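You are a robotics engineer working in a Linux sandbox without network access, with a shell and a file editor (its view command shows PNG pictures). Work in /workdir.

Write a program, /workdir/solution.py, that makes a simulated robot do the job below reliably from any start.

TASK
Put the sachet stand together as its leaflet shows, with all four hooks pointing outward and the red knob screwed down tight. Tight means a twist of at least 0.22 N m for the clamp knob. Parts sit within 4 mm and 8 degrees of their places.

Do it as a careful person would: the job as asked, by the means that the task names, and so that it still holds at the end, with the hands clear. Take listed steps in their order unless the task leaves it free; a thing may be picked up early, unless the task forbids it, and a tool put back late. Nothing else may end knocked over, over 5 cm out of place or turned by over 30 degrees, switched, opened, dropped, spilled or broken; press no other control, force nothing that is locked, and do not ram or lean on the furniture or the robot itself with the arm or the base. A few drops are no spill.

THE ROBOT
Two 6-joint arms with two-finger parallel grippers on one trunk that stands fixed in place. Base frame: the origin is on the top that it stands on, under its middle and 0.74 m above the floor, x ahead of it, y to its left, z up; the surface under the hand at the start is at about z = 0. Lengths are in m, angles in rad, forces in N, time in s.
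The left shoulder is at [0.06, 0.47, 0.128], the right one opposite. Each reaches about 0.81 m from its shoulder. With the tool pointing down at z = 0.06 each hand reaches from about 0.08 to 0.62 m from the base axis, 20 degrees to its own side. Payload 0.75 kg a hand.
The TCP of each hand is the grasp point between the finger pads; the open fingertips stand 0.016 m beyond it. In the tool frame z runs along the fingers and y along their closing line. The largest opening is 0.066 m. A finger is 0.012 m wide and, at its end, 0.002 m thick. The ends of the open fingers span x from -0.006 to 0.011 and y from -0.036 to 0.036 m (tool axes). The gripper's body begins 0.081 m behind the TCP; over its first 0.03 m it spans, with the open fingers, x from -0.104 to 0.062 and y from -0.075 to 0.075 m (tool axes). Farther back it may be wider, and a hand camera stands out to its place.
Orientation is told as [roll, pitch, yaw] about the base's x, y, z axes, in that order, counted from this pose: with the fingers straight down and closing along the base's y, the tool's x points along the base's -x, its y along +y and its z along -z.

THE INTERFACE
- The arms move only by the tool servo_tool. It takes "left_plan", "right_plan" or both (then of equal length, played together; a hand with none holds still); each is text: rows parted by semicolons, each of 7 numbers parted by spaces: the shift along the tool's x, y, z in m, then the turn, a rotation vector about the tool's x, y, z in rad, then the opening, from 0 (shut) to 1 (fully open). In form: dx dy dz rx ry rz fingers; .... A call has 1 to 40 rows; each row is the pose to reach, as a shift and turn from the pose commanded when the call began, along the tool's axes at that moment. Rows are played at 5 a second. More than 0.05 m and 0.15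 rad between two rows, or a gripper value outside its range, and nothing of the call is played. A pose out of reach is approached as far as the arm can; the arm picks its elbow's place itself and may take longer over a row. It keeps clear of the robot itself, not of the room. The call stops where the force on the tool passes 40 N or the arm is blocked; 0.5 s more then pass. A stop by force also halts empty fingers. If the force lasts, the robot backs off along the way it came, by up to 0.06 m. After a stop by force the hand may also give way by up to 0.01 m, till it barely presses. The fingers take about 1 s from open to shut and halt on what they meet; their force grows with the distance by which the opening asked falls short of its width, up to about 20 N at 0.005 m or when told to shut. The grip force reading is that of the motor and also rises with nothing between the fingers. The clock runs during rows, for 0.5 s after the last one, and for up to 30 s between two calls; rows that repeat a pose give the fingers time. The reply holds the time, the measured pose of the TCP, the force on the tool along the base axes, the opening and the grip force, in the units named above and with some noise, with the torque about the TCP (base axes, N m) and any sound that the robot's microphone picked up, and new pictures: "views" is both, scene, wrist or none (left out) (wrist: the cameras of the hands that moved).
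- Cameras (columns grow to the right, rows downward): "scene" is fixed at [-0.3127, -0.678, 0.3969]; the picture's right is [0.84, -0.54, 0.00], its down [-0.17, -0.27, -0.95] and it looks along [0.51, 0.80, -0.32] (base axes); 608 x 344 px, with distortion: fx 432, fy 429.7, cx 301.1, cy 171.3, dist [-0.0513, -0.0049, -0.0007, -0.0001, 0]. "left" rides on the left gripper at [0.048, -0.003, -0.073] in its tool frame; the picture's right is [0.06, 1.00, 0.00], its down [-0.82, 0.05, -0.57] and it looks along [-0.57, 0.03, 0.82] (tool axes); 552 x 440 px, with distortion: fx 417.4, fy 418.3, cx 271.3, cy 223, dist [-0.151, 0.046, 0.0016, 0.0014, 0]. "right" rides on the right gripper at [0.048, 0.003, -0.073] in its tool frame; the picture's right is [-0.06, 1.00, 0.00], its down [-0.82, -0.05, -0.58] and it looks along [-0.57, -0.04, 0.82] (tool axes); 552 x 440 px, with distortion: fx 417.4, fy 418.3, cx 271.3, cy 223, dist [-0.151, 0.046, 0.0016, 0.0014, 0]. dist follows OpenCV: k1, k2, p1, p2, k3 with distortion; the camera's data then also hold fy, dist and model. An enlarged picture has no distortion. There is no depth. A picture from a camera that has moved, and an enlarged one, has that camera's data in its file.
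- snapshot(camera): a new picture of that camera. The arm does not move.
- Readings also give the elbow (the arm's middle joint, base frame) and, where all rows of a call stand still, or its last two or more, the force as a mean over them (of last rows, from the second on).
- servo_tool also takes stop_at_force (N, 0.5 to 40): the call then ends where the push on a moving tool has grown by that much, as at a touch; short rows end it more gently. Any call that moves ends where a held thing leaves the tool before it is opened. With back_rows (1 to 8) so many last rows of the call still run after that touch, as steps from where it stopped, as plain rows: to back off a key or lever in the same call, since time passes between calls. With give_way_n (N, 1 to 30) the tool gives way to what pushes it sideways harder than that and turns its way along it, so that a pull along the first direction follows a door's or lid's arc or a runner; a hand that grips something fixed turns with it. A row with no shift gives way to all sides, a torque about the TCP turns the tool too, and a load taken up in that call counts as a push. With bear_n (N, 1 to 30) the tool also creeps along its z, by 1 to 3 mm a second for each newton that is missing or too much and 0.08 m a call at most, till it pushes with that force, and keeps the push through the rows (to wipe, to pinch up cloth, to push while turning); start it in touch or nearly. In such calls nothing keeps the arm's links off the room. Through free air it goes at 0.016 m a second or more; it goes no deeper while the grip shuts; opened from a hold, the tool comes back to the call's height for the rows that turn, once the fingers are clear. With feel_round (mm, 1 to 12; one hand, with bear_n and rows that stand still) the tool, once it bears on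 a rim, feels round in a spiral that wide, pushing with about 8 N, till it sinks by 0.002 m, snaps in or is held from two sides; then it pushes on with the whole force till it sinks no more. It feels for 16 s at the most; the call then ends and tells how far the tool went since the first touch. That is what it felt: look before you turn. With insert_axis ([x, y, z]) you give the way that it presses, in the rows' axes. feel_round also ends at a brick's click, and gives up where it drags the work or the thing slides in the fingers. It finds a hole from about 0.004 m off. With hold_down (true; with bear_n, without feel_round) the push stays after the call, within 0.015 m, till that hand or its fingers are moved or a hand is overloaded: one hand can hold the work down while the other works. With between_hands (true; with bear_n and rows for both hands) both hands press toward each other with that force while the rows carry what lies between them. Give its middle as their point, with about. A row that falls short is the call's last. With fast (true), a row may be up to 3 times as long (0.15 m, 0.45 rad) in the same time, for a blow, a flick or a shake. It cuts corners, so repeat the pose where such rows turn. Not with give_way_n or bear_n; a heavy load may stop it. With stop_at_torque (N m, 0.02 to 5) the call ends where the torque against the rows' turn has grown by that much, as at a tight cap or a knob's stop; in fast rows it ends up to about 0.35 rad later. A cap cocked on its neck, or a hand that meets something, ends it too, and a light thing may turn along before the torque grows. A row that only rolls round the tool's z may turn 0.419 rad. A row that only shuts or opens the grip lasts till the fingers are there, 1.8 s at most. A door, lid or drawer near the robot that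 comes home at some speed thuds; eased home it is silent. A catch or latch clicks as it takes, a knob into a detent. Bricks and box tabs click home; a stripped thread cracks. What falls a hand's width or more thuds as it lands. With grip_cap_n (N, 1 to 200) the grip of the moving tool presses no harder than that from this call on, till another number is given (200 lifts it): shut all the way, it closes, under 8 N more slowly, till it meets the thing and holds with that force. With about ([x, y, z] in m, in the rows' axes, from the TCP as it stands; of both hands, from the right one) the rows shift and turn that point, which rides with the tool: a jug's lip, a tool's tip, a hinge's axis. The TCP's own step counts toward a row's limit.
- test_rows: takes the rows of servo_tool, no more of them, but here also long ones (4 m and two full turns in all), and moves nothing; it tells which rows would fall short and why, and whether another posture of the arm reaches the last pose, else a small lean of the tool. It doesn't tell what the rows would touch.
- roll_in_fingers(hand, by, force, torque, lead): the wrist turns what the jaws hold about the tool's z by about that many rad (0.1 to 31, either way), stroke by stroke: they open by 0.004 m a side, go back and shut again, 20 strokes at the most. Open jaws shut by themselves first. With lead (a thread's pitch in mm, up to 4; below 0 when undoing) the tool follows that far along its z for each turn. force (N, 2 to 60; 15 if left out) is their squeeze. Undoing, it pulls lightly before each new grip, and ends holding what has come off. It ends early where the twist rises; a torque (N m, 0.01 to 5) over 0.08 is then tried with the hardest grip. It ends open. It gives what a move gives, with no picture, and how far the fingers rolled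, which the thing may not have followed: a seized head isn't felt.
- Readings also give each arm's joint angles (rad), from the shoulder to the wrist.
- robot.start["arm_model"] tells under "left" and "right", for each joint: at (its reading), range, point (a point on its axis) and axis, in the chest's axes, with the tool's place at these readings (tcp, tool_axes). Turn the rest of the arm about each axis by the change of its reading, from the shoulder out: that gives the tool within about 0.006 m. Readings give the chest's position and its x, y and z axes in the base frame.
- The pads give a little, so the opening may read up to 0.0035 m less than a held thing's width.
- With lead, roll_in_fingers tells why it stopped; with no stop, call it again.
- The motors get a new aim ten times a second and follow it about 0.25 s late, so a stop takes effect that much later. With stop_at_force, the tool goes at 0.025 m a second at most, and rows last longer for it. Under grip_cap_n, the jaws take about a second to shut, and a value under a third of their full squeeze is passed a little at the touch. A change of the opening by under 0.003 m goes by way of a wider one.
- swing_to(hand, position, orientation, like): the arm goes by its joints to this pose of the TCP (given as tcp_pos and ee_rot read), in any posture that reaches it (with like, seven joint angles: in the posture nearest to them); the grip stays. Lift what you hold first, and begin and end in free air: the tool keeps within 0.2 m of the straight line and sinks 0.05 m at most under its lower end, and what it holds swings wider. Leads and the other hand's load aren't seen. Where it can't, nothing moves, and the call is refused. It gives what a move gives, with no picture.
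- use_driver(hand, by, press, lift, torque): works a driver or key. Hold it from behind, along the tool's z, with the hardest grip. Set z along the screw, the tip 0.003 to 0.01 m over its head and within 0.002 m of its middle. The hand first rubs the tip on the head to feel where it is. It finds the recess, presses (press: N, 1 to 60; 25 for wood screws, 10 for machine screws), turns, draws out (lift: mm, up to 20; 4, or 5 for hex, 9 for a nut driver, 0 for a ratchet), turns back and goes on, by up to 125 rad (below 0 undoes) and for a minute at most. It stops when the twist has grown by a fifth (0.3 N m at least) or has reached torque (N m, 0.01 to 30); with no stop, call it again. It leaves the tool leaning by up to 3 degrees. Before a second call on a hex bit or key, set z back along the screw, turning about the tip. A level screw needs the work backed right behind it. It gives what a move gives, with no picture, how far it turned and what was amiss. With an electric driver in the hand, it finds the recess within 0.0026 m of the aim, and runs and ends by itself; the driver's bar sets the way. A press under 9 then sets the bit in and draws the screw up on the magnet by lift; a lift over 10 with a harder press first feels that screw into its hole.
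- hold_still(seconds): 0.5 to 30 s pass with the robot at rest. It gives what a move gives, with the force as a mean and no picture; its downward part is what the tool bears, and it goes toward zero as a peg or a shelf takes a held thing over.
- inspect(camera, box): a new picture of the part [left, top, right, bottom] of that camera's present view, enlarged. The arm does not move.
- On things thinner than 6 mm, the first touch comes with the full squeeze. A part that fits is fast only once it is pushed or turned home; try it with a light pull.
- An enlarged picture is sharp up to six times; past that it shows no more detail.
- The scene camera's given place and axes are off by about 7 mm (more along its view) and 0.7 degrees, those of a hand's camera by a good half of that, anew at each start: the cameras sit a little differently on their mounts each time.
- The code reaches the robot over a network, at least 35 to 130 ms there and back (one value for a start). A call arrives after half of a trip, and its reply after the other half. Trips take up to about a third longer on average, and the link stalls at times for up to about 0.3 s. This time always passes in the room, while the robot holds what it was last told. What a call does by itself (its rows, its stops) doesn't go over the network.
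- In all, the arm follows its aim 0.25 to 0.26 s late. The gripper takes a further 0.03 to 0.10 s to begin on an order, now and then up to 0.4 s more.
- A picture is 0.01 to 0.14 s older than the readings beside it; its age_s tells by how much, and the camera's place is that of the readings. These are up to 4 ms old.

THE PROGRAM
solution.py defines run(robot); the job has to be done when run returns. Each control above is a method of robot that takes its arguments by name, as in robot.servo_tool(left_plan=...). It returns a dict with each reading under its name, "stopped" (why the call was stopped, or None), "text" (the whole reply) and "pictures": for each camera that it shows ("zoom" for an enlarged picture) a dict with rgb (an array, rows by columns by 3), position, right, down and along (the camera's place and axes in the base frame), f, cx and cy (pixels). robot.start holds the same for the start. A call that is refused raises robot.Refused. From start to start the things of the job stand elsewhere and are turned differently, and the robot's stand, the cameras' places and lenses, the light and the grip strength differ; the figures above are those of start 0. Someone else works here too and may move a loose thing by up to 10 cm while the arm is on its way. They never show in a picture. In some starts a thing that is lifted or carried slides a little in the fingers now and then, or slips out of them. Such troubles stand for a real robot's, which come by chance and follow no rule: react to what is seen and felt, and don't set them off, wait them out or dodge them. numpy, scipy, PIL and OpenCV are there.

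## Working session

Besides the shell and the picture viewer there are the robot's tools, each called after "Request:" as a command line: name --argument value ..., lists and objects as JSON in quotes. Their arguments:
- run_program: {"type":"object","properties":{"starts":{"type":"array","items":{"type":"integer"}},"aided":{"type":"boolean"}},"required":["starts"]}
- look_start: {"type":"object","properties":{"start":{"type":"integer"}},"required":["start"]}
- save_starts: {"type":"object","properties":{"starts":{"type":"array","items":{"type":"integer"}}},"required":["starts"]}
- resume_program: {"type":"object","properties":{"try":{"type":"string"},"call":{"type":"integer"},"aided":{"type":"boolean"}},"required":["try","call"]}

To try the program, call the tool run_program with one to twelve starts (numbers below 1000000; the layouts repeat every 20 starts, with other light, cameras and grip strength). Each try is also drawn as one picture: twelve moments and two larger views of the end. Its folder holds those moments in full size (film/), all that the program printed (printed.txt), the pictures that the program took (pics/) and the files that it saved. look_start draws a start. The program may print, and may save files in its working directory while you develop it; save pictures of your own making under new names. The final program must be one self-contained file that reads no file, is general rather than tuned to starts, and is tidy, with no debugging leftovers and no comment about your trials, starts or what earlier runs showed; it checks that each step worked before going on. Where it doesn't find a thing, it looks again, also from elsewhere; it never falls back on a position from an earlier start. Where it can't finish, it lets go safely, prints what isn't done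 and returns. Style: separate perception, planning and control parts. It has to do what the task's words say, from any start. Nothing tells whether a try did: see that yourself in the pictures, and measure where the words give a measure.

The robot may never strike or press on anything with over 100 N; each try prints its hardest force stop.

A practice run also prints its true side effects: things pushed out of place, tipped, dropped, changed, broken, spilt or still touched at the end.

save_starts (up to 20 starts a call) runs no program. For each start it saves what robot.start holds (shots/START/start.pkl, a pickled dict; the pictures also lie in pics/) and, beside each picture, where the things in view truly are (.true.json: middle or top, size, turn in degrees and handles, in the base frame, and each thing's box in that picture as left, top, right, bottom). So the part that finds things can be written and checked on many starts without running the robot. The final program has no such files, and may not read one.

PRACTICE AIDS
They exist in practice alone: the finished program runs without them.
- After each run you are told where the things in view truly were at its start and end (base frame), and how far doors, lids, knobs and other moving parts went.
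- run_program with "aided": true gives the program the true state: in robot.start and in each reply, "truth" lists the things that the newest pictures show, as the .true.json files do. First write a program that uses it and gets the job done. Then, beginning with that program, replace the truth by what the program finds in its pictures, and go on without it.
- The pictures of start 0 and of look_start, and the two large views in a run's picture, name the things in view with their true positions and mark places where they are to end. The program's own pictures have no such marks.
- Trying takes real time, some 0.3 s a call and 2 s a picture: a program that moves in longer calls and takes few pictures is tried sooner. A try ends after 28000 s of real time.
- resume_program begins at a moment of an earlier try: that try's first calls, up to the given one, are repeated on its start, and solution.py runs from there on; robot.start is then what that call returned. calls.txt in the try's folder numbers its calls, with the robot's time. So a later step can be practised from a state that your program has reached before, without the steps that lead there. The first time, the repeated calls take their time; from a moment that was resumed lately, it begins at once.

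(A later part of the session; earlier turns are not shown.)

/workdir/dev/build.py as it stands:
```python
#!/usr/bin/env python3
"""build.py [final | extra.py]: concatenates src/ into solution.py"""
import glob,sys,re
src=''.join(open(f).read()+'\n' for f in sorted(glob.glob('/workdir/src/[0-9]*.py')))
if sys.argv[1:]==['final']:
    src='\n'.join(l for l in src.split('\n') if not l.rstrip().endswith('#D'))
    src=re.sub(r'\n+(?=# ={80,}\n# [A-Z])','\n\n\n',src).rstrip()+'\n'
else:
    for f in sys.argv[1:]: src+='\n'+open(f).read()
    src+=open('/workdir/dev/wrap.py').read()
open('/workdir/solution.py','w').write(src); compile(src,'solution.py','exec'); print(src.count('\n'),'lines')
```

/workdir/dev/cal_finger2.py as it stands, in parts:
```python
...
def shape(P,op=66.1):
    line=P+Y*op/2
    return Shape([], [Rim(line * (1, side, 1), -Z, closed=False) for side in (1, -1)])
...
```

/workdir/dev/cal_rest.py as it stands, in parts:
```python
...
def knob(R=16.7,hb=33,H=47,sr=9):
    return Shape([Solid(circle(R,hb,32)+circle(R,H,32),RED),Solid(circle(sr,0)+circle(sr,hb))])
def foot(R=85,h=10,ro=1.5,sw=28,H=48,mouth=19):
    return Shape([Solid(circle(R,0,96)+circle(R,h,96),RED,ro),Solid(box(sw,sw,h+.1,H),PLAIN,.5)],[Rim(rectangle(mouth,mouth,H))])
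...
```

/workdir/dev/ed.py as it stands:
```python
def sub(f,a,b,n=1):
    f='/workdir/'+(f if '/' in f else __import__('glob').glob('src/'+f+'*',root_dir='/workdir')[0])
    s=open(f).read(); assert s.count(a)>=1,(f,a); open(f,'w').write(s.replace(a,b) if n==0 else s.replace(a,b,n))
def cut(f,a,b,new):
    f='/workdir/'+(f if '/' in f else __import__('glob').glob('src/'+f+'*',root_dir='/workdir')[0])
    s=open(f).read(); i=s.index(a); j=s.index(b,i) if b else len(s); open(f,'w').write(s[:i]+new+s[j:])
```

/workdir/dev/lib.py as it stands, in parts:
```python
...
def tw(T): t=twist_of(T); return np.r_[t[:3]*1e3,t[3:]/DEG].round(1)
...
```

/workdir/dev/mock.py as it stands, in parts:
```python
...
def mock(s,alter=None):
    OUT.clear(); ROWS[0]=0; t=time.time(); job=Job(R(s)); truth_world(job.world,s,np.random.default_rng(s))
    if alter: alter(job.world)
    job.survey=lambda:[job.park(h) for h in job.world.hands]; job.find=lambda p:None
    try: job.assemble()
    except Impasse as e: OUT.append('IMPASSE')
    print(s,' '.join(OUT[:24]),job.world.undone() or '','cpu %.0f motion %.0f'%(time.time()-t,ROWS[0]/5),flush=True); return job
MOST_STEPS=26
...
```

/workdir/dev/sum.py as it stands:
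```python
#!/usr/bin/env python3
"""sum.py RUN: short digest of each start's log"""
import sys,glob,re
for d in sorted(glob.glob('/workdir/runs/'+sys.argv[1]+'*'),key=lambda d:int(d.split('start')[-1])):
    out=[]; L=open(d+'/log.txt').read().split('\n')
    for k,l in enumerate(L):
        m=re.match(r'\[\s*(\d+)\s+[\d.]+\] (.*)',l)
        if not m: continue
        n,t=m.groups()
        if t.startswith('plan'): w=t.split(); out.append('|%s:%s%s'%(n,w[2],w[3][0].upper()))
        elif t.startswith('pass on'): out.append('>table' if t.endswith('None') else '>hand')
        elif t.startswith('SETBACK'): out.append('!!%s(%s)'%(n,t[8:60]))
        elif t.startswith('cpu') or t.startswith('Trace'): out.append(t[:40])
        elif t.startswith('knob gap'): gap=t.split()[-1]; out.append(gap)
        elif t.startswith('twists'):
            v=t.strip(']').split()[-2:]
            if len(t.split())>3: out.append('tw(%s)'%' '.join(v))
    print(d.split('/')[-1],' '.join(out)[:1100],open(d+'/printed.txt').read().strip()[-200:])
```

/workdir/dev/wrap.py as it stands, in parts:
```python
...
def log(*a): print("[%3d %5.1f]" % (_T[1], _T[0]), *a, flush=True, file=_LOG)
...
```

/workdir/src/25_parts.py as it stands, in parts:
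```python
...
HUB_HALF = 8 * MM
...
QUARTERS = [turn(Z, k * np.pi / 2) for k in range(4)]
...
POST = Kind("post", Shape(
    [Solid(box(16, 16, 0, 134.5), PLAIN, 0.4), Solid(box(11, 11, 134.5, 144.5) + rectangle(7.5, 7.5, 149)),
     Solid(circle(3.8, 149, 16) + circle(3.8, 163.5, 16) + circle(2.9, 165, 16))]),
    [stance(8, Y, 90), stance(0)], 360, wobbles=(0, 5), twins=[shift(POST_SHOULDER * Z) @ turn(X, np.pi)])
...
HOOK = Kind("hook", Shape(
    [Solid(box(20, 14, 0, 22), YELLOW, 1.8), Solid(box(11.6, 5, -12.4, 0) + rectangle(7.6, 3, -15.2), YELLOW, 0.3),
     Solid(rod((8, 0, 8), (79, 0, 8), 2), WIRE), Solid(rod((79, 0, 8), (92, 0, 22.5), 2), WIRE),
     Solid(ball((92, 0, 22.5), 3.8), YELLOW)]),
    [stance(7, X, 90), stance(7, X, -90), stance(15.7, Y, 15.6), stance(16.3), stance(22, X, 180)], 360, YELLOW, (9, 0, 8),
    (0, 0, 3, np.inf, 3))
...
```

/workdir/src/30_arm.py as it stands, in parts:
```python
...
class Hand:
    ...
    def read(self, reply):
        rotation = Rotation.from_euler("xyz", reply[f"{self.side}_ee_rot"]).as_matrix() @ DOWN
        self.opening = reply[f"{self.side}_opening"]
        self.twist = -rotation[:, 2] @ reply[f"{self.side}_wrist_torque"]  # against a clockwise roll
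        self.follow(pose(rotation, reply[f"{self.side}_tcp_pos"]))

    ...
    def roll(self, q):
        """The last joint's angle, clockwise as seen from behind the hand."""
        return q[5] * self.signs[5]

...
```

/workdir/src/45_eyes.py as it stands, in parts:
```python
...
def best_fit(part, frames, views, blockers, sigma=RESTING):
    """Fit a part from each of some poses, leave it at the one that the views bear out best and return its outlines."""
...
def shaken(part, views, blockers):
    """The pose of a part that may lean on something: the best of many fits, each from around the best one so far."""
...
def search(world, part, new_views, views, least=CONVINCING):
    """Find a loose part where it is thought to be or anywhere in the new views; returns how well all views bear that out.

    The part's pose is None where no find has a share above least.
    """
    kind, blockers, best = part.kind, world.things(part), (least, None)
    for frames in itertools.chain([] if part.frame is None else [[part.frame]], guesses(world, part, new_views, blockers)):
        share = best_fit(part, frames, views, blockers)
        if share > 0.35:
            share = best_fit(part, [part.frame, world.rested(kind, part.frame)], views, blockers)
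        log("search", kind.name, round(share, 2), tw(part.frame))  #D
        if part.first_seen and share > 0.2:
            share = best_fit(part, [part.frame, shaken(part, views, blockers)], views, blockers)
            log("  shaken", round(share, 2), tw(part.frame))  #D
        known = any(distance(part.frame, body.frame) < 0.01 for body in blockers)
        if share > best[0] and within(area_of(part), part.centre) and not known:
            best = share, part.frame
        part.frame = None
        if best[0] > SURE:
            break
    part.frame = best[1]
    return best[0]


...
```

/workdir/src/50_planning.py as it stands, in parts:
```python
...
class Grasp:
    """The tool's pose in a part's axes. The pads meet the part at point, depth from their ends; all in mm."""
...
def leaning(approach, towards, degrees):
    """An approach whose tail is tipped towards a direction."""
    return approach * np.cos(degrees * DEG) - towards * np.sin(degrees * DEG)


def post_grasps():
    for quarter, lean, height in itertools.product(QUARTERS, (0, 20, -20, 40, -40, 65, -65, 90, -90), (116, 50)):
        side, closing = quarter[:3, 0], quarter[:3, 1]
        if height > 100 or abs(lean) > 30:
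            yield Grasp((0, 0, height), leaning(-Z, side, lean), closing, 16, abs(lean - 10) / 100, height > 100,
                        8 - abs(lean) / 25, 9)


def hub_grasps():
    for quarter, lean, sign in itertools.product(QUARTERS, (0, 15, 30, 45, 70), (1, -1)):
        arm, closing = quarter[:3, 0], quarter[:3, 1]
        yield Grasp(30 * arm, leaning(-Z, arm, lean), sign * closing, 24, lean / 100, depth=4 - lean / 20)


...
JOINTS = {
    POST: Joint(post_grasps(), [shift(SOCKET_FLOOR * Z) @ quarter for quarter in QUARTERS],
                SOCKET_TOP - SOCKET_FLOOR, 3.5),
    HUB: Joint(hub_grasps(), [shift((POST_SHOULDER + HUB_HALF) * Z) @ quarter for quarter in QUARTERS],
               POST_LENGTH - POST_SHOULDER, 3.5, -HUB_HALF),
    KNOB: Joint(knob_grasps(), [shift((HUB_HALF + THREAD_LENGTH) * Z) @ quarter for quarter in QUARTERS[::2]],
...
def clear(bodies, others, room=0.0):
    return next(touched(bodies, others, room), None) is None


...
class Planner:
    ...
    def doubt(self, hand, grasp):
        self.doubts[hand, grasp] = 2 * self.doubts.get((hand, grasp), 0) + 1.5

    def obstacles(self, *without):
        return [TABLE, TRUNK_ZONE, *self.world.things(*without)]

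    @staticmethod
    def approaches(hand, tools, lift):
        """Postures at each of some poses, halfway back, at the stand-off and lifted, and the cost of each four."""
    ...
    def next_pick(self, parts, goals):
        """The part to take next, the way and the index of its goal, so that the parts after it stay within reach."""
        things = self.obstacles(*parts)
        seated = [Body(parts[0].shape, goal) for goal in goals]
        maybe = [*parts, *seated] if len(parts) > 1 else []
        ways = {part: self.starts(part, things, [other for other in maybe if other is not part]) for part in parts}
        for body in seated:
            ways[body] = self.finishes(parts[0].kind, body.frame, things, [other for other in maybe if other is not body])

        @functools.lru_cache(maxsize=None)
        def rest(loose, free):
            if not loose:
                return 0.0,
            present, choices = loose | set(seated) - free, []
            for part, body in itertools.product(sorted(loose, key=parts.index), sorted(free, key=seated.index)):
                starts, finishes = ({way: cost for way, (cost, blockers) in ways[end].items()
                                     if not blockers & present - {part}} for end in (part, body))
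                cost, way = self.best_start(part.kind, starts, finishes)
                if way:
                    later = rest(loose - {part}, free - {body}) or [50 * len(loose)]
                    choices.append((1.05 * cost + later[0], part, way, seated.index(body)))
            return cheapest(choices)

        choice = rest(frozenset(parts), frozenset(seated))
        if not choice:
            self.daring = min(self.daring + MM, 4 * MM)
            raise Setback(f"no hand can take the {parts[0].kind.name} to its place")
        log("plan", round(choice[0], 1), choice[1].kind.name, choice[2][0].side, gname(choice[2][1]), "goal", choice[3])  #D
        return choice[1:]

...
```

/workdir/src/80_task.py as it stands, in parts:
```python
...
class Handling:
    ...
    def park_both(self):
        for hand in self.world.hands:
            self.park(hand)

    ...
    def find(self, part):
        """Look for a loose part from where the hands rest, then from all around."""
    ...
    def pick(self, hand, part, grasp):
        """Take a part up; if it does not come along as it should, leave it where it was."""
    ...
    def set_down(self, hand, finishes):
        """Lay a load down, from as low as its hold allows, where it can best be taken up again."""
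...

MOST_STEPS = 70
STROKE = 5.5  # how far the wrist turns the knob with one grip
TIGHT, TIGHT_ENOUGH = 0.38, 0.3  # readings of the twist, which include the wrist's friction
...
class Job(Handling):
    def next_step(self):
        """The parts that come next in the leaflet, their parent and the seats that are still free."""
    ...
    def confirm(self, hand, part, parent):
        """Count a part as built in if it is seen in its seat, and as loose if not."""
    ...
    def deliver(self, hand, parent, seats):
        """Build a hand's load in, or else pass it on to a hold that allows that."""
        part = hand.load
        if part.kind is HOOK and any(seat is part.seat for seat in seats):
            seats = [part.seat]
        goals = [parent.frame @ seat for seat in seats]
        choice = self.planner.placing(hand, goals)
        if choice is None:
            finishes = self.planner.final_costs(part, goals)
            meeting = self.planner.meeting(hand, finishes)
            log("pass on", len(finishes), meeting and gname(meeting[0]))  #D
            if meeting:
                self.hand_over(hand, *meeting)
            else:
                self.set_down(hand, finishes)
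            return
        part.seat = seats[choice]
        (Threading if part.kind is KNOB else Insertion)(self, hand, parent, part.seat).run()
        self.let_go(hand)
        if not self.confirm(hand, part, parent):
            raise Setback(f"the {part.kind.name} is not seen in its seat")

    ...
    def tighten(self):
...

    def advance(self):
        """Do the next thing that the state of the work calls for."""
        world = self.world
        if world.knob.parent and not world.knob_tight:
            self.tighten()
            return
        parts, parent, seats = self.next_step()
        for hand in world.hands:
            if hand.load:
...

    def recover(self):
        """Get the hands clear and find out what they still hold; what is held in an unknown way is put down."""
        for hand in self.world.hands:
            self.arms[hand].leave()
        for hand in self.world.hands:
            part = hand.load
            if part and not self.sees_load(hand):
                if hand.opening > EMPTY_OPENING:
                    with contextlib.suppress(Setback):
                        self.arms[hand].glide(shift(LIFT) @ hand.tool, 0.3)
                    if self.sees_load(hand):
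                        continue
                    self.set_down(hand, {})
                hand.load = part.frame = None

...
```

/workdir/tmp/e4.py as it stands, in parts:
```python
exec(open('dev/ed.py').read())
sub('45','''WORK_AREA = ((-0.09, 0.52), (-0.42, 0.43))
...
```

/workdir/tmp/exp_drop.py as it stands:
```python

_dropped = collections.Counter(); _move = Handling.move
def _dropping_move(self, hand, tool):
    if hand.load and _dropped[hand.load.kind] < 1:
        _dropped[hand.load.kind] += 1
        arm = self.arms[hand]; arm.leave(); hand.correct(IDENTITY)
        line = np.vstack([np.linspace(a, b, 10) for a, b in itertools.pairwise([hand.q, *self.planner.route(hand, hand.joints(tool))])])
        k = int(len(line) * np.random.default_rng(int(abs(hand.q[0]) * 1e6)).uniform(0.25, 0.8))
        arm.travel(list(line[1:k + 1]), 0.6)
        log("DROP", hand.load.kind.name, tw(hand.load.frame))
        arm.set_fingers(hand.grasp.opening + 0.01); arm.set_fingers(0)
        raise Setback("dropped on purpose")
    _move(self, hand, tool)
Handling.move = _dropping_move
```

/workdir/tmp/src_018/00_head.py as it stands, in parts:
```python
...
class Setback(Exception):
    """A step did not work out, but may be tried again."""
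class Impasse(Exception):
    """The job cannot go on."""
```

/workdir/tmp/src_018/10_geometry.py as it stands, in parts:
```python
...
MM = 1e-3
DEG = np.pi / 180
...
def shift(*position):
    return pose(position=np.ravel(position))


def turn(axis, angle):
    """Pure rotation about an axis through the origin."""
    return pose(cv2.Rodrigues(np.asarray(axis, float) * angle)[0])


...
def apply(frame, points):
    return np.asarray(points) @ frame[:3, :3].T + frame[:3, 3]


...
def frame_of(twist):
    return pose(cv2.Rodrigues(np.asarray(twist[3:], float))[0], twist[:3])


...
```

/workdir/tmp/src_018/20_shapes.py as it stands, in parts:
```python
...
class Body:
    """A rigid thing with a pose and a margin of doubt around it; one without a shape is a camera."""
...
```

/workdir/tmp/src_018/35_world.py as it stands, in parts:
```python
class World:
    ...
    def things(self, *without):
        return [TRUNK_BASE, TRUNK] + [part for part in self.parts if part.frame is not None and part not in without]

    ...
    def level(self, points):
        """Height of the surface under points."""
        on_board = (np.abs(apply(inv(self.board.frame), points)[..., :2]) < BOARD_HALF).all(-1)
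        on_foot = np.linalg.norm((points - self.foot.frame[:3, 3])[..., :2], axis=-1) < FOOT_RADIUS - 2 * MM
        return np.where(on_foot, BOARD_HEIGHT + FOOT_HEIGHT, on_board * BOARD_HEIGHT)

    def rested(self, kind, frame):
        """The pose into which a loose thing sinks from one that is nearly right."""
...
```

```bash
cd /workdir && cat > tmp/t5.py <<'EOF'
exec(open('/workdir/dev/mock.py').read().split("if __name__")[0])
Job.review=lambda s:None; MOST_STEPS=14
def fr(v): return frame_of(np.r_[np.array(v[:3])*MM,np.array(v[3:])*DEG])
def built(w,n):
    for p,par in [(w.post,w.foot),(w.hub,w.post),(w.knob,w.hub)][:n]:
        p.parent=par; p.seat=JOINTS[p.kind].seats[0]; p.frame=par.frame@p.seat
    if n==3: w.knob.seat=shift(HUB_HALF*Z); w.knob.frame=w.hub.frame@w.knob.seat; w.knob_tight=True
N={'post':0,'hub':1,'knob':2,'hook':3}
def case(s,name,v):
    def alter(w):
        built(w,N[name]); part=w.hooks[0] if name=='hook' else getattr(w,name)
        if name=='hook':
            for h,seat in zip(w.hooks[1:],np.roll(range(4),s)): h.parent=w.hub; h.seat=JOINTS[HOOK].seats[seat]; h.frame=w.hub.frame@h.seat
        part.frame=fr(v) if not callable(v) else v(w,part)
        print(name,tw(part.frame),(part.centre*1e3).round(),'rel',((part.centre-w.foot.frame[:3,3])*1e3).round()[:2],end=' ')
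        w.undone=lambda:[] if part.parent else [name]
    mock(s,alter)
def stray(seed):
    rng=np.random.default_rng(seed)
    def f(w,part):
        k=part.kind
        while True:
            p=np.r_[w.foot.frame[:2,3]+rng.normal(0,.13,2),0]
            st=rng.integers(len(k.stances))
            if k.wobbles[st]==np.inf or k is POST and st: continue
            F=shift(*p[:2],w.level(p))@turn(Z,rng.uniform(0,7))@k.stances[st]; F=w.rested(k,w.rested(k,F))
            if clear([Body(k.shape,F)],w.things(part,w.board),-.001) and apply(F,k.shape.points)[:,0].max()<.49: return F
    return f
if __name__=='__main__':
    if sys.argv[1]=='fixed':
        case(3,'post',[267.9,-24.6,65.3,-83.3,81.6,60.4])
        case(11,'post',[264.4,-17.5,36.4,-74,71.8,61])
        case(10,'knob',[449.6,170,32.5,40.4,101,-35.5])
    else:
        for s in range(int(sys.argv[2]),int(sys.argv[3])): case(s,sys.argv[1],stray(s))
EOF
(python3 tmp/t5.py fixed;  python3 tmp/t5.py post 0 20) > tmp/o1.txt 2>&1 & (python3 tmp/t5.py knob 0 20; python3 tmp/t5.py hub 0 12) > tmp/o2.txt 2>&1; wait; cat tmp/o1.txt tmp/o2.txt | sed 's/!!no hand can take the [a-z]* to its place/!N/g' | cut -c1-230
```

```text
post [267.9 -24.6  65.3 -83.3  81.6  60.4] [266.  54.  40.] rel [ 2. 89.] 3 | post L 2.0  cpu 3 motion 34
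post [264.4 -17.5  36.4 -74.   71.8  61. ] [268.  65.  27.] rel [ 5. 98.] 11 | post L 2.5  cpu 4 motion 34
knob [449.6 170.   32.5  40.4 101.  -35.5] [465. 153.  26.] rel [196. 221.] 10 | knob L 4.7 >hand  cpu 3 motion 55
post [181.8  -2.7  42.3  -1.7 100.5   9. ] [262.   7.  27.] rel [98. -8.] 0 | post L 2.7  cpu 11 motion 36
post [301.9  93.8  17.  -16.1  89.   16.1] [379. 123.  17.] rel [122. 136.] 1 | post L 2.2  cpu 3 motion 38
post [228.9 -88.1  42.5 -21.5 100.9  39.8] [292. -36.  28.] rel [ 91. -18.] 2 | post L 2.6  cpu 12 motion 37
post [334.3 216.6  17.   38.9  83.8 -38.9] [388. 153.  17.] rel [124. 188.] 3 | post L 5.5 >hand  cpu 5 motion 47
post [56.1 -3.2  8.  -4.  80.1 -2.1] [138.  -1.  22.] rel [-126.   34.] 4 | post L 1.7  cpu 3 motion 39
post [ 140.2 -160.    31.   -31.9   85.8   31.9] [ 203. -106.   31.] rel [ -9. -48.] 5 | post R 5.7 >hand  cpu 5 motion 55
post [296.1 146.8  17.  -99.1  43.8  99.1] [240. 208.  17.] rel [-74. 193.] 6 | post L 2.2  cpu 2 motion 33
post [  87.8 -108.1    8.   -62.2   73.5   62.2] [102. -27.   8.] rel [-113.  -24.] 7 !N !N !N !N !N !N !N !N !N !N !N !N !N !N ['post'] cpu 21 motion 7
post [ -21.1 -205.8   11.1   56.7   69.9   -8.8] [  38. -264.   11.] rel [-166. -231.] 8 !N !N | post R 3.8  cpu 9 motion 46
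post [150.6 -24.4  31.   37.6  84.2 -37.6] [206. -86.  31.] rel [-49. -30.] 9 | post R 1.8  cpu 2 motion 32
post [ 285.4   41.6   17.  -122.4   10.   122.4] [204.  55.  17.] rel [-65. 123.] 10 | post L 1.7  cpu 2 motion 35
post [213.7  27.2  31.   70.1  68.7 -70.1] [212. -55.  31.] rel [-51. -22.] 11 | post R 2.4  cpu 2 motion 34
post [ 474.4 -191.7    8.    70.1   68.8  -70.1] [ 473. -274.    8.] rel [ 209. -239.] 12 | post R 1.1  cpu 2 motion 33
post [ 451.5 -435.2    8.   -78.8   60.6   81. ] [ 430. -355.   10.] rel [ 216. -320.] 13 | post R 3.2  cpu 2 motion 32
post [ 99.3 359.8   8.  -20.   88.4  20. ] [174. 395.   8.] rel [-40. 380.] 14 | post L 1.8  cpu 3 motion 42
post [-23.1 147.    7.9  15.7  82.3 -17.6] [ 53. 117.  18.] rel [-111.  102.] 15 | post L 2.0  cpu 3 motion 39
post [324.3 218.4  19.3  -7.2  94.6   6.6] [406. 231.  12.] rel [216. 249.] 16 | post L 1.7  cpu 2 motion 37
post [-132.    85.3    8.   -31.4   86.    31.4] [-69. 139.   8.] rel [-233.  174.] 17 | post L 1.8  cpu 4 motion 42
post [  70.   276.8    8.   100.1   42.7 -100.1] [ 13. 217.   8.] rel [-201.  202.] 18 | post L 1.6  cpu 5 motion 35
post [228.   78.1  17.   -9.6  89.6   9.6] [309.  96.  17.] rel [  8. 100.] 19 | post L 1.6  cpu 2 motion 32
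knob [ 105.4   54.    29.2   15.7  -38.  -112.3] [94. 62. 49.] rel [-70.  47.] 0 | knob L 7.5 >table | knob L 0.3  cpu 10 motion 56
knob [301.9  93.8   9.    0.    0.   20.5] [302.  94.  33.] rel [ 45. 107.] 1 | knob L 1.9  cpu 2 motion 33
knob [225.6 -86.   71.  170.8  56.9   0. ] [226. -86.  47.] rel [ 25. -68.] 2 | knob R 5.4 >hand  cpu 4 motion 71
knob [ 220.8  -61.8   33.5   99.9  -13.5 -120.5] [198. -65.  38.] rel [-66. -30.] 3 | knob R 7.3 >table | knob R 0.3  cpu 6 motion 64
knob [ 283.3 -244.1    9.     0.     0.     1.9] [ 283. -244.   33.] rel [  19. -209.] 4 | knob R 0.4  cpu 2 motion 35
knob [  96.5 -230.    55.7   83.4  130.6   20.4] [ 108. -230.   34.] rel [-104. -172.] 5 | knob R 6.7 >table | knob L 4.5 >hand  cpu 13 motion 109
knob [463.4 236.4  19.5 -94.3  51.6 132.2] [444. 250.  24.] rel [130. 235.] 6 | knob L 8.1 >table | knob L 8.2 >table | knob L 8.1 >table | knob R 6.1 >hand  cpu 33 motion 130
knob [215.2  35.8  71.  126.9 127.6   0. ] [215.  36.  47.] rel [ 0. 39.] 7 | knob L 5.2 >hand  cpu 3 motion 75
knob [ -22.  -206.8    0.     0.     0.   -43.7] [ -22. -207.   24.] rel [-226. -174.] 8 | knob R 0.4  cpu 1 motion 33
knob [158.8 -23.9  12.8   9.8 -18.2 -48. ] [151. -24.  35.] rel [-104.   32.] 9 | knob R 0.7  cpu 2 motion 38
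knob [380.5  -6.2  57.  174.3 -45.   -0. ] [381.  -6.  33.] rel [112.  62.] 10 | knob L 4.6 >hand  cpu 3 motion 78
knob [267.4 143.8  57.  179.1  18.    0. ] [267. 144.  33.] rel [  4. 177.] 11 | knob L 4.6 >table | knob L 4.6 >table | knob L 4.6 >table | knob L 4.6 >table | knob L 4.6 >table | knob L 4.6 >table | knob L 4.5 >table ['knob'] cp
knob [263.1 101.    9.    0.    0.   71.9] [263. 101.  33.] rel [ -1. 136.] 12 | knob L 6.6 >table | knob R 0.4  cpu 5 motion 60
knob [ 451.5 -435.2    0.     0.     0.   104.9] [ 451. -435.   24.] rel [ 237. -400.] 13 | knob R 0.2  cpu 1 motion 40
knob [ 304.4 -112.3    9.     0.     0.   -15. ] [ 304. -112.   33.] rel [  90. -127.] 14 | knob R 0.8  cpu 1 motion 40
knob [ -22.  -106.8   48.   156.9   88.2    0. ] [ -22. -107.   24.] rel [-186. -122.] 15 | knob R 4.7 >hand  cpu 4 motion 66
knob [125.9  55.5  10.5 -91.6  10.3  99.8] [107.  69.  15.] rel [-83.  87.] 16 | knob L 7.7 >table | knob R 0.3  cpu 6 motion 70
knob [307.2   9.   57.   50.2 172.9   0. ] [307.   9.  33.] rel [143.  44.] 17 | knob L 4.6 >hand  cpu 9 motion 65
knob [ 145.9 -142.2   19.5  -39.5   67.4   13.2] [ 164. -128.   24.] rel [ -50. -143.] 18 | knob R 7.3 >table | knob R 5.2 >hand  cpu 7 motion 83
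knob [252.9 125.2  57.  176.   37.6   0. ] [253. 125.  33.] rel [-48. 129.] 19 | knob L 6.1 >hand  cpu 14 motion 66
hub [177.6 -54.6  31.    0.    0.    6.1] [178. -55.  31.] rel [ 14. -70.] 0 | hub R 0.5  cpu 3 motion 43
hub [301.9  93.8  24.6  -6.7   8.7  57.7] [302.  94.  25.] rel [ 45. 107.] 1 | hub L 0.3  cpu 2 motion 30
hub [225.6 -86.   31.    0.    0.  -33.4] [226. -86.  31.] rel [ 25. -68.] 2 | hub R 0.1  cpu 3 motion 28
hub [190.2 -93.8  27.7 -24.4 -16.  171.9] [190. -94.  28.] rel [-74. -59.] 3 | hub R 0.2  cpu 3 motion 29
hub [305.2  31.4  31.    0.    0.   34.7] [305.  31.  31.] rel [41. 66.] 4 | hub L 0.5  cpu 2 motion 29
hub [266.7  89.7  17.    0.    0.  153.8] [267.  90.  17.] rel [ 55. 148.] 5 | hub R 0.4  cpu 2 motion 29
hub [296.1 146.8  17.    0.    0.  132.3] [296. 147.  17.] rel [-18. 132.] 6 | hub L 0.3  cpu 2 motion 29
hub [ 99.2 -62.1   8.    0.    0.   -9.6] [ 99. -62.   8.] rel [-116.  -59.] 7 | hub R 0.5  cpu 3 motion 30
hub [ -22.  -206.8    8.     0.     0.   127.8] [ -22. -207.    8.] rel [-226. -174.] 8 | hub R 0.3  cpu 3 motion 36
hub [311.  -23.4  31.    0.    0.   10.7] [311. -23.  31.] rel [56. 33.] 9 | hub R 0.3  cpu 2 motion 31
hub [378.6  43.5  17.    0.    0.  170.7] [379.  44.  17.] rel [110. 112.] 10 | hub R 0.5  cpu 2 motion 29
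hub [196.7 -71.7  31.    0.    0.   12.3] [197. -72.  31.] rel [-66. -39.] 11 | hub R 0.4  cpu 3 motion 30
```

```bash
cd /workdir && cat > tmp/e5.py <<'EOF'
exec(open('dev/ed.py').read())
cut('45','''        share = best_fit(part, frames, views, blockers)
        if share > 0.35:''','''        known = any(distance''','''        share = best_fit(part, frames, views, blockers)
        if share > 0.35:
            twins = [part.frame @ twin for twin in kind.twins]
            share = best_fit(part, twins + [world.rested(kind, frame) for frame in twins], views, blockers)
        log("search", kind.name, round(share, 2), tw(part.frame))  #D
        if part.first_seen and len(views) > 1 and share > 0.25:
            resting, leaning_share = part.frame, best_fit(part, [shaken(part, views, blockers)], views, blockers)
            log("  shaken", round(leaning_share, 2), tw(part.frame))  #D
            share, part.frame = (leaning_share, part.frame) if leaning_share > share + 0.03 else (share, resting)
''')
cut('50','def post_grasps','def hub_grasps','''def post_grasps():
    for quarter, lean, height in itertools.product(QUARTERS, (0, 20, -20, 40, -40, 65, -65, 90, -90), (116, 80, 50, 20)):
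        side, closing = quarter[:3, 0], quarter[:3, 1]
        if height > 100 or abs(lean) > 50:
            cost = abs(lean - 10) / 100 + abs(height - 116) / 200
            yield Grasp((0, 0, height), leaning(-Z, side, lean), closing, 16, cost, height > 60, 8 - abs(lean) / 25, 9)


''')
sub('50','''        self.doubts[hand, grasp] = 2 * self.doubts.get((hand, grasp), 0) + 1.5
''','''        self.doubts[hand, grasp] = 2 * self.doubts.get((hand, grasp), 0) + 1.5

    def dead_end(self, reason):
        """The trouble to report where there is no way; the next attempt keeps less room, while there is any to give."""
        self.daring += MM
        return Setback(reason) if self.daring < 4.5 * MM else Impasse(reason)
''')
sub('50','''            self.daring = min(self.daring + MM, 4 * MM)
            raise Setback(f"no hand can take the {parts[0].kind.name} to its place")''','''            raise self.dead_end(f"no hand can take the {parts[0].kind.name} to its place")''')
sub('50','''            self.daring = min(self.daring + MM, 4 * MM)
            raise Setback("no hand can reach the knob")''','''            raise self.dead_end("no hand can reach the knob")''')
sub('80','''            else:
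                self.set_down(hand, finishes)
''','''            else:
                self.set_down(hand, finishes)
                self.planner.doubt(hand, hand.grasp)
''')
cut('80','    def advance(','    def recover(','''    def locate(self, part, parent):
        """Look for a part whose place is not known, first in the seat to which it was on its way."""
        part.searches += 1
        if part.seat is not None:
            self.park_both()
            if any(self.confirm(hand, part, parent) for hand in self.world.hands):
                return
        if part.frame is None:
            self.find(part)

    def fetch(self, parts, parent, seats):
        """Take up the one of the parts that had best come next."""
        try:
            part, (hand, grasp), choice = self.planner.next_pick(parts, [parent.frame @ seat for seat in seats])
        except Impasse:
            if any(part.searches >= MOST_SEARCHES for part in parts):
                raise
            self.planner.daring = 0.0
            for part in parts:
                part.frame = None
            return
        part.searches, part.seat = 0, None
        try:
            self.pick(hand, part, grasp)
        except Setback:
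            self.planner.doubt(hand, grasp)
            raise
        part.seat = seats[choice]

    def advance(self):
        """Do the next thing that the state of the work calls for."""
        world = self.world
        parts, parent, seats = self.next_step()
        loaded = [hand for hand in world.hands if hand.load]
        missing = [part for part in parts if part.frame is None and part.searches < MOST_SEARCHES]
        found = [part for part in parts if part.frame is not None]
        if world.knob.parent and not world.knob_tight:
            self.tighten()
        elif loaded:
            self.deliver(loaded[0], parent, seats)
        elif missing:
            self.locate(missing[0], parent)
        elif found:
            self.fetch(found, parent, seats)
        else:
            raise Impasse(f"a {parts[0].kind.name} cannot be found")

''')
sub('80','MOST_STEPS = 70\n','MOST_STEPS, MOST_SEARCHES = 80, 3\n')
EOF
python3 tmp/e5.py && sed -i 's/_dropped\[hand.load.kind\] < 1:/_dropped[hand.load.kind] < 1 + (hand.load.kind is HOOK):/' tmp/exp_drop.py && python3 dev/build.py tmp/exp_drop.py && (python3 tmp/t5.py post 7 9; python3 tmp/t5.py knob 11 12) | sed 's/!!no hand can take the [a-z]* to its place/!N/g' | cut -c1-230
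```

```text
2405 lines
post [  87.8 -108.1    8.   -62.2   73.5   62.2] [102. -27.   8.] rel [-113.  -24.] 7 | post L 6.4 >hand  cpu 12 motion 61
post [ -21.1 -205.8   11.1   56.7   69.9   -8.8] [  38. -264.   11.] rel [-166. -231.] 8 !N !N | post R 3.8  cpu 12 motion 46
knob [267.4 143.8  57.  179.1  18.    0. ] [267. 144.  33.] rel [  4. 177.] 11 | knob L 4.6 >hand  cpu 4 motion 65
```

Request:
run_program --starts '[12,13,14,16]' --aided true

```text
start 12: the program ran to its end; ended at 1344 s after 763 calls; force stops 0; side effects: hs hub was dropped, not set down; hs post was dropped, not set down; picture: runs/020_start12/film.png
truly, at the start (base frame, m): stand foot middle [0.264, -0.035, 0.033], turned -90.0 degrees; square post middle [0.394, 0.095, 0.092], turned -90.0 degrees; cross hub middle [0.272, 0.185, 0.017], turned -155.0 degrees; display hook middle [0.282, -0.239, 0.016], turned -165.0 degrees; display hook middle [0.129, -0.128, 0.007], turned 98.0 degrees; display hook middle [0.373, -0.213, 0.016], turned 128.0 degrees; display hook middle [0.387, -0.036, 0.016], turned 55.0 degrees; clamp knob middle [0.45, 0.115, 0.033], turned -175.0 degrees; stand kit board middle [0.309, -0.035, 0.017], turned -90.0 degrees; stand leaflet middle [0.579, -0.035, 0.133], turned -90.0 degrees; red dishcloth middle [0.398, -0.514, 0.019]; yellow duster middle [0.365, 0.435, 0.014]
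truly, at the end (base frame, m): stand foot middle [0.264, -0.035, 0.033], turned -90.0 degrees; square post middle [0.264, -0.034, 0.108], turned -90.0 degrees; cross hub middle [0.264, -0.034, 0.168], turned 179.0 degrees; display hook middle [0.262, -0.106, 0.18], turned -92.0 degrees; display hook middle [0.336, -0.036, 0.18], turned -1.0 degrees; display hook middle [0.193, -0.033, 0.18], turned 179.0 degrees; display hook middle [0.266, 0.037, 0.18], turned 89.0 degrees; clamp knob middle [0.264, -0.034, 0.199], turned 137.0 degrees; yellow duster middle [0.365, 0.435, 0.014]; red dishcloth middle [0.398, -0.514, 0.019]; stand kit board middle [0.309, -0.035, 0.017], turned -90.0 degrees

start 13: the program ran to its end; ended at 1707 s after 1151 calls; force stops 6, the hardest at 42 N; side effects: none; picture: runs/020_start13/film.png
truly, at the start (base frame, m): stand foot middle [0.214, -0.035, 0.033], turned -90.0 degrees; square post middle [0.344, 0.095, 0.092], turned -90.0 degrees; cross hub middle [0.138, 0.155, 0.017], turned -157.0 degrees; display hook middle [0.139, -0.28, 0.011], turned 80.0 degrees; display hook middle [0.05, -0.165, 0.007], turned 119.0 degrees; display hook middle [0.4, -0.057, 0.016], turned -34.0 degrees; display hook middle [0.349, -0.218, 0.029], turned -90.0 degrees; clamp knob middle [0.371, 0.14, 0.033], turned 106.0 degrees; stand kit board middle [0.259, -0.035, 0.017], turned -90.0 degrees; stand leaflet middle [0.529, -0.035, 0.133], turned -90.0 degrees; red dishcloth middle [0.348, -0.514, 0.019]
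truly, at the end (base frame, m): stand foot middle [0.214, -0.035, 0.033], turned -90.0 degrees; square post middle [0.214, -0.035, 0.108], turned 179.0 degrees; cross hub middle [0.214, -0.035, 0.168], turned 177.0 degrees; display hook middle [0.21, -0.106, 0.18], turned -93.0 degrees; display hook middle [0.285, -0.039, 0.18], turned -4.0 degrees; display hook middle [0.087, -0.075, 0.027], turned 152.0 degrees; display hook middle [0.142, -0.032, 0.18], turned 178.0 degrees; clamp knob middle [0.214, -0.035, 0.199], turned -84.0 degrees; yellow duster middle [0.315, 0.435, 0.014]; red dishcloth middle [0.348, -0.514, 0.019]; stand kit board middle [0.259, -0.035, 0.017], turned -90.0 degrees

start 14: the program ran to its end; ended at 1815 s after 1024 calls; force stops 0; side effects: none; picture: runs/020_start14/film.png
truly, at the start (base frame, m): stand foot middle [0.214, 0.015, 0.033], turned -90.0 degrees; square post middle [0.344, 0.145, 0.092], turned -90.0 degrees; cross hub middle [0.201, 0.247, 0.017], turned -153.0 degrees; display hook middle [0.297, -0.194, 0.016], turned -59.0 degrees; display hook middle [0.4, -0.202, 0.016], turned -45.0 degrees; display hook middle [0.335, -0.009, 0.016], turned 98.0 degrees; display hook middle [0.11, -0.199, 0.016], turned -103.0 degrees; clamp knob middle [0.294, 0.187, 0.033], turned 6.0 degrees; stand leaflet middle [0.529, 0.015, 0.133], turned -90.0 degrees; stand kit board middle [0.259, 0.015, 0.017], turned -90.0 degrees; red dishcloth middle [0.348, -0.464, 0.019]
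truly, at the end (base frame, m): stand foot middle [0.214, 0.015, 0.033], turned -90.0 degrees; square post middle [0.214, 0.016, 0.108], turned -91.0 degrees; cross hub middle [0.214, 0.015, 0.168], turned -180.0 degrees; display hook middle [0.286, 0.013, 0.18], turned -4.0 degrees; display hook middle [0.215, -0.056, 0.18], turned -90.0 degrees; display hook middle [0.214, 0.087, 0.18], turned 89.0 degrees; display hook middle [0.143, 0.015, 0.18], turned -180.0 degrees; clamp knob middle [0.214, 0.016, 0.199], turned -124.0 degrees; red dishcloth middle [0.348, -0.464, 0.019]; yellow duster middle [0.315, 0.485, 0.014]; stand kit board middle [0.259, 0.015, 0.017], turned -90.0 degrees

start 16: the program ran to its end; ended at 1349 s after 755 calls; force stops 0; side effects: none; picture: runs/020_start16/film.png
truly, at the start (base frame, m): stand foot middle [0.19, -0.018, 0.033], turned -58.0 degrees; square post middle [0.394, 0.095, 0.092], turned -90.0 degrees; cross hub middle [0.16, 0.18, 0.017], turned 103.0 degrees; display hook middle [0.199, -0.279, 0.016], turned -26.0 degrees; display hook middle [0.095, -0.236, 0.007], turned -145.0 degrees; display hook middle [0.372, -0.239, 0.016], turned 95.0 degrees; display hook middle [0.399, -0.218, 0.029], turned -90.0 degrees; clamp knob middle [0.296, 0.166, 0.033], turned -79.0 degrees; stand kit board middle [0.309, -0.035, 0.017], turned -90.0 degrees; stand leaflet middle [0.579, -0.056, 0.133], turned -91.0 degrees; red dishcloth middle [0.398, -0.514, 0.019]; yellow duster middle [0.365, 0.435, 0.014]
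truly, at the end (base frame, m): stand foot middle [0.19, -0.018, 0.033], turned -58.0 degrees; square post middle [0.19, -0.018, 0.108], turned -149.0 degrees; cross hub middle [0.19, -0.018, 0.168], turned -61.0 degrees; display hook middle [0.128, -0.053, 0.18], turned -151.0 degrees; display hook middle [0.252, 0.018, 0.18], turned 30.0 degrees; display hook middle [0.225, -0.08, 0.18], turned -61.0 degrees; display hook middle [0.155, 0.045, 0.18], turned 119.0 degrees; clamp knob middle [0.19, -0.018, 0.199], turned -179.0 degrees; yellow duster middle [0.365, 0.435, 0.014]; red dishcloth middle [0.398, -0.514, 0.019]; stand kit board middle [0.309, -0.035, 0.017], turned -90.0 degrees
```

```bash
cd /workdir; sed -i 's/\[:1100\]/[:2200]/' dev/sum.py; python3 dev/sum.py 020; grep -h DROP runs/019*/log.txt runs/020*/log.txt | cut -c1-70
```

```text
020_start12 |41:postL !!60(dropped on purpose) |78:postR |123:hubL !!144(dropped on purpose) |162:hubL |207:knobL >table !!225(dropped on purpose) |243:knobL >hand 6.5 5.3 4.3 3.3 2.3 1.1 tw(0.25 0.43) 0.1 |405:hookL !!430(dropped on purpose) |448:hookL !!466(dropped on purpose) |484:hookR |539:hookR >table |563:hookL !!585(the hook is not seen in the hand) |585:hookL |649:hookR |698:hookR cpu 608 s, pictures 304 
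020_start13 |41:postL !!62(dropped on purpose) !!77(the left arm stopped: stopped in row 6 (left hand): ) !!94(the left arm stopped: stopped in row 5 (left hand): ) !!111(the left arm stopped: stopped in row 6 (left hand): ) !!128(the left arm stopped: stopped in row 6 (left hand): ) !!145(the left arm stopped: stopped in row 5 (left hand): ) !!163(the left arm stopped: stopped in row 3 (left hand): ) |198:postL |263:hubL !!283(dropped on purpose) |301:hubR |348:knobL !!354(the knob is not where it was) |355:knobL >hand !!373(the left arm stopped: stopped in row 8 (left hand): ) |392:knobL >table |417:knobL >table |442:knobL >table |468:knobL >table |494:knobL >table |518:knobL >table |542:knobL >table |567:knobL >hand 6.7 5.5 4.4 3.2 2.3 1.2 tw(0.27 0.47) 0.2 |806:hookR !!823(the fingers missed the hook) |824:hookR !!847(dropped on purpose) |865:hookR !!889(dropped on purpose) |907:hookR |964:hookR |1077:hookR !!1129(no hand can take the hook to its place) !!1129(no hand can take the hook to its place) !!1129(no hand can take the hook to its place) !!1129(no hand can take the hook to its place) cpu 623 s, pictures 450 
020_start14 |41:postL !!59(dropped on purpose) |77:postL |147:hubL !!167(dropped on purpose) |185:hubL |237:knobL !!241(the knob is not where it was) |242:knobL >table !!260(dropped on purpose) |278:knobR >table |306:knobR 6.7 5.6 4.5 3.5 2.3 1.3 tw(0.24 0.43) 0.4 |452:hookL !!475(dropped on purpose) |493:hookR !!511(dropped on purpose) |532:hookR >hand !!553(the hook is not seen in the hand) >hand !!564(the hook is not seen in the hand) >hand !!571(the hook is not seen in the hand) >hand !!582(the hook is not seen in the hand) >hand !!593(the hook is not seen in the hand) >hand !!604(the hook is not seen in the hand) >hand !!611(the hook is not seen in the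 hand) >hand !!622(the hook is not seen in the hand) >hand !!633(the hook is not seen in the hand) >hand !!640(the hook is not seen in the hand) >hand !!651(the hook is not seen in the hand) >hand !!662(the hook is not seen in the hand) >hand !!673(the hook is not seen in the hand) >hand !!684(the hook is not seen in the hand) >hand !!695(the hook is not seen in the hand) |725:hookR !!739(the fingers missed the hook) |740:hookL |789:hookR !!805(the fingers missed the hook) |806:hookR >table |834:hookL >hand |913:hookR |962:hookR cpu 868 s, pictures 423 
020_start16 |41:postL !!61(dropped on purpose) |82:postL |137:hubL !!157(dropped on purpose) |175:hubL |220:knobL !!241(dropped on purpose) |259:knobR >hand 6.7 5.6 4.6 3.2 2.2 1.2 tw(0.24 0.4) 0.3 |451:hookR !!469(dropped on purpose) |508:hookR !!526(dropped on purpose) |544:hookR |597:hookR |641:hookR |692:hookR cpu 674 s, pictures 310 
[ 57 136.1] DROP post [364.2  33.9  50.3   0.7   0.   -1. ]
[318 521.1] DROP hub [261.2 -58.5 288.   -7.9   2.8  89.1]
[401 651.4] DROP knob [ 435.5  191.9  113.     4.7   -8.9 -125.3]
[ 61 152.9] DROP post [264.  -36.4 114.3  -2.1  -4.4 -88.7]
[ 61 153.7] DROP post [266.8 -37.3 105.8  -1.5  -3.5 -89.4]
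[ 61 147.2] DROP post [376.9 -20.6 121.9 -45.8  23.5 145.1]
[239 414.5] DROP hub [186.1 171.6  98.9  -7.4  -2.2  14.5]
[344 574.8] DROP knob [ 248.9  -75.4  343.6   17.4   11.2 -114.2]
[571 947.2] DROP hook [ 323.8 -193.7   91.3   33.   -97.  -122.6]
[ 58 129.6] DROP post [ 363.5  -21.2  130.2   44.5  -27.5 -168.9]
[142 271.0] DROP hub [260.8 -22.6 272.1  -5.9  -2.7  -2.4]
[223 380.7] DROP knob [266.   38.1 188.3 -13.5 -11.4 -28.4]
[428 717.0] DROP hook [378.1  53.1 194.6   4.6  21.5  21. ]
[464 797.3] DROP hook [307.5  99.2 294.1  -0.3 152.6  80.9]
[ 60 122.2] DROP post [250.5  -9.5  63.2  -0.2   0.2   0.8]
[281 365.0] DROP hub [185.1  17.6 233.3  -7.6  -0.9  10.8]
[845 1208.1] DROP hook [225.7 -64.1 286.9  42.7  -2.  -86.8]
[887 1285.8] DROP hook [190.1 -87.1 298.3  16.   -0.7 -91.9]
[ 57 128.5] DROP post [319.4  88.6  99.4  -4.   -4.6 -30.9]
[165 298.8] DROP hub [237.1 132.1 185.5  -7.9  -3.1  13.5]
[258 451.3] DROP knob [112.6 -24.9 226.4  -8.2   6.7  35.7]
[473 823.5] DROP hook [205.2 179.1 194.8  35.9  10.1 105.7]
[509 898.1] DROP hook [ 279.  -154.8  163.5  -62.6   41.6  -50.2]
[ 59 131.3] DROP post [296.2  13.4  90.9  -2.6  -2.2 -32.7]
[155 305.0] DROP hub [193.4  -3.8 284.7  -8.6   0.1  31.4]
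[239 427.8] DROP knob [ 193.4   -8.9  262.    -2.6   -7.9 -116.9]
[467 793.5] DROP hook [ 170.7 -252.    80.4   94.4  -21.8  -20. ]
[524 929.4] DROP hook [ 149.  -198.9   87.9   76.4  -39.   -74.3]
```

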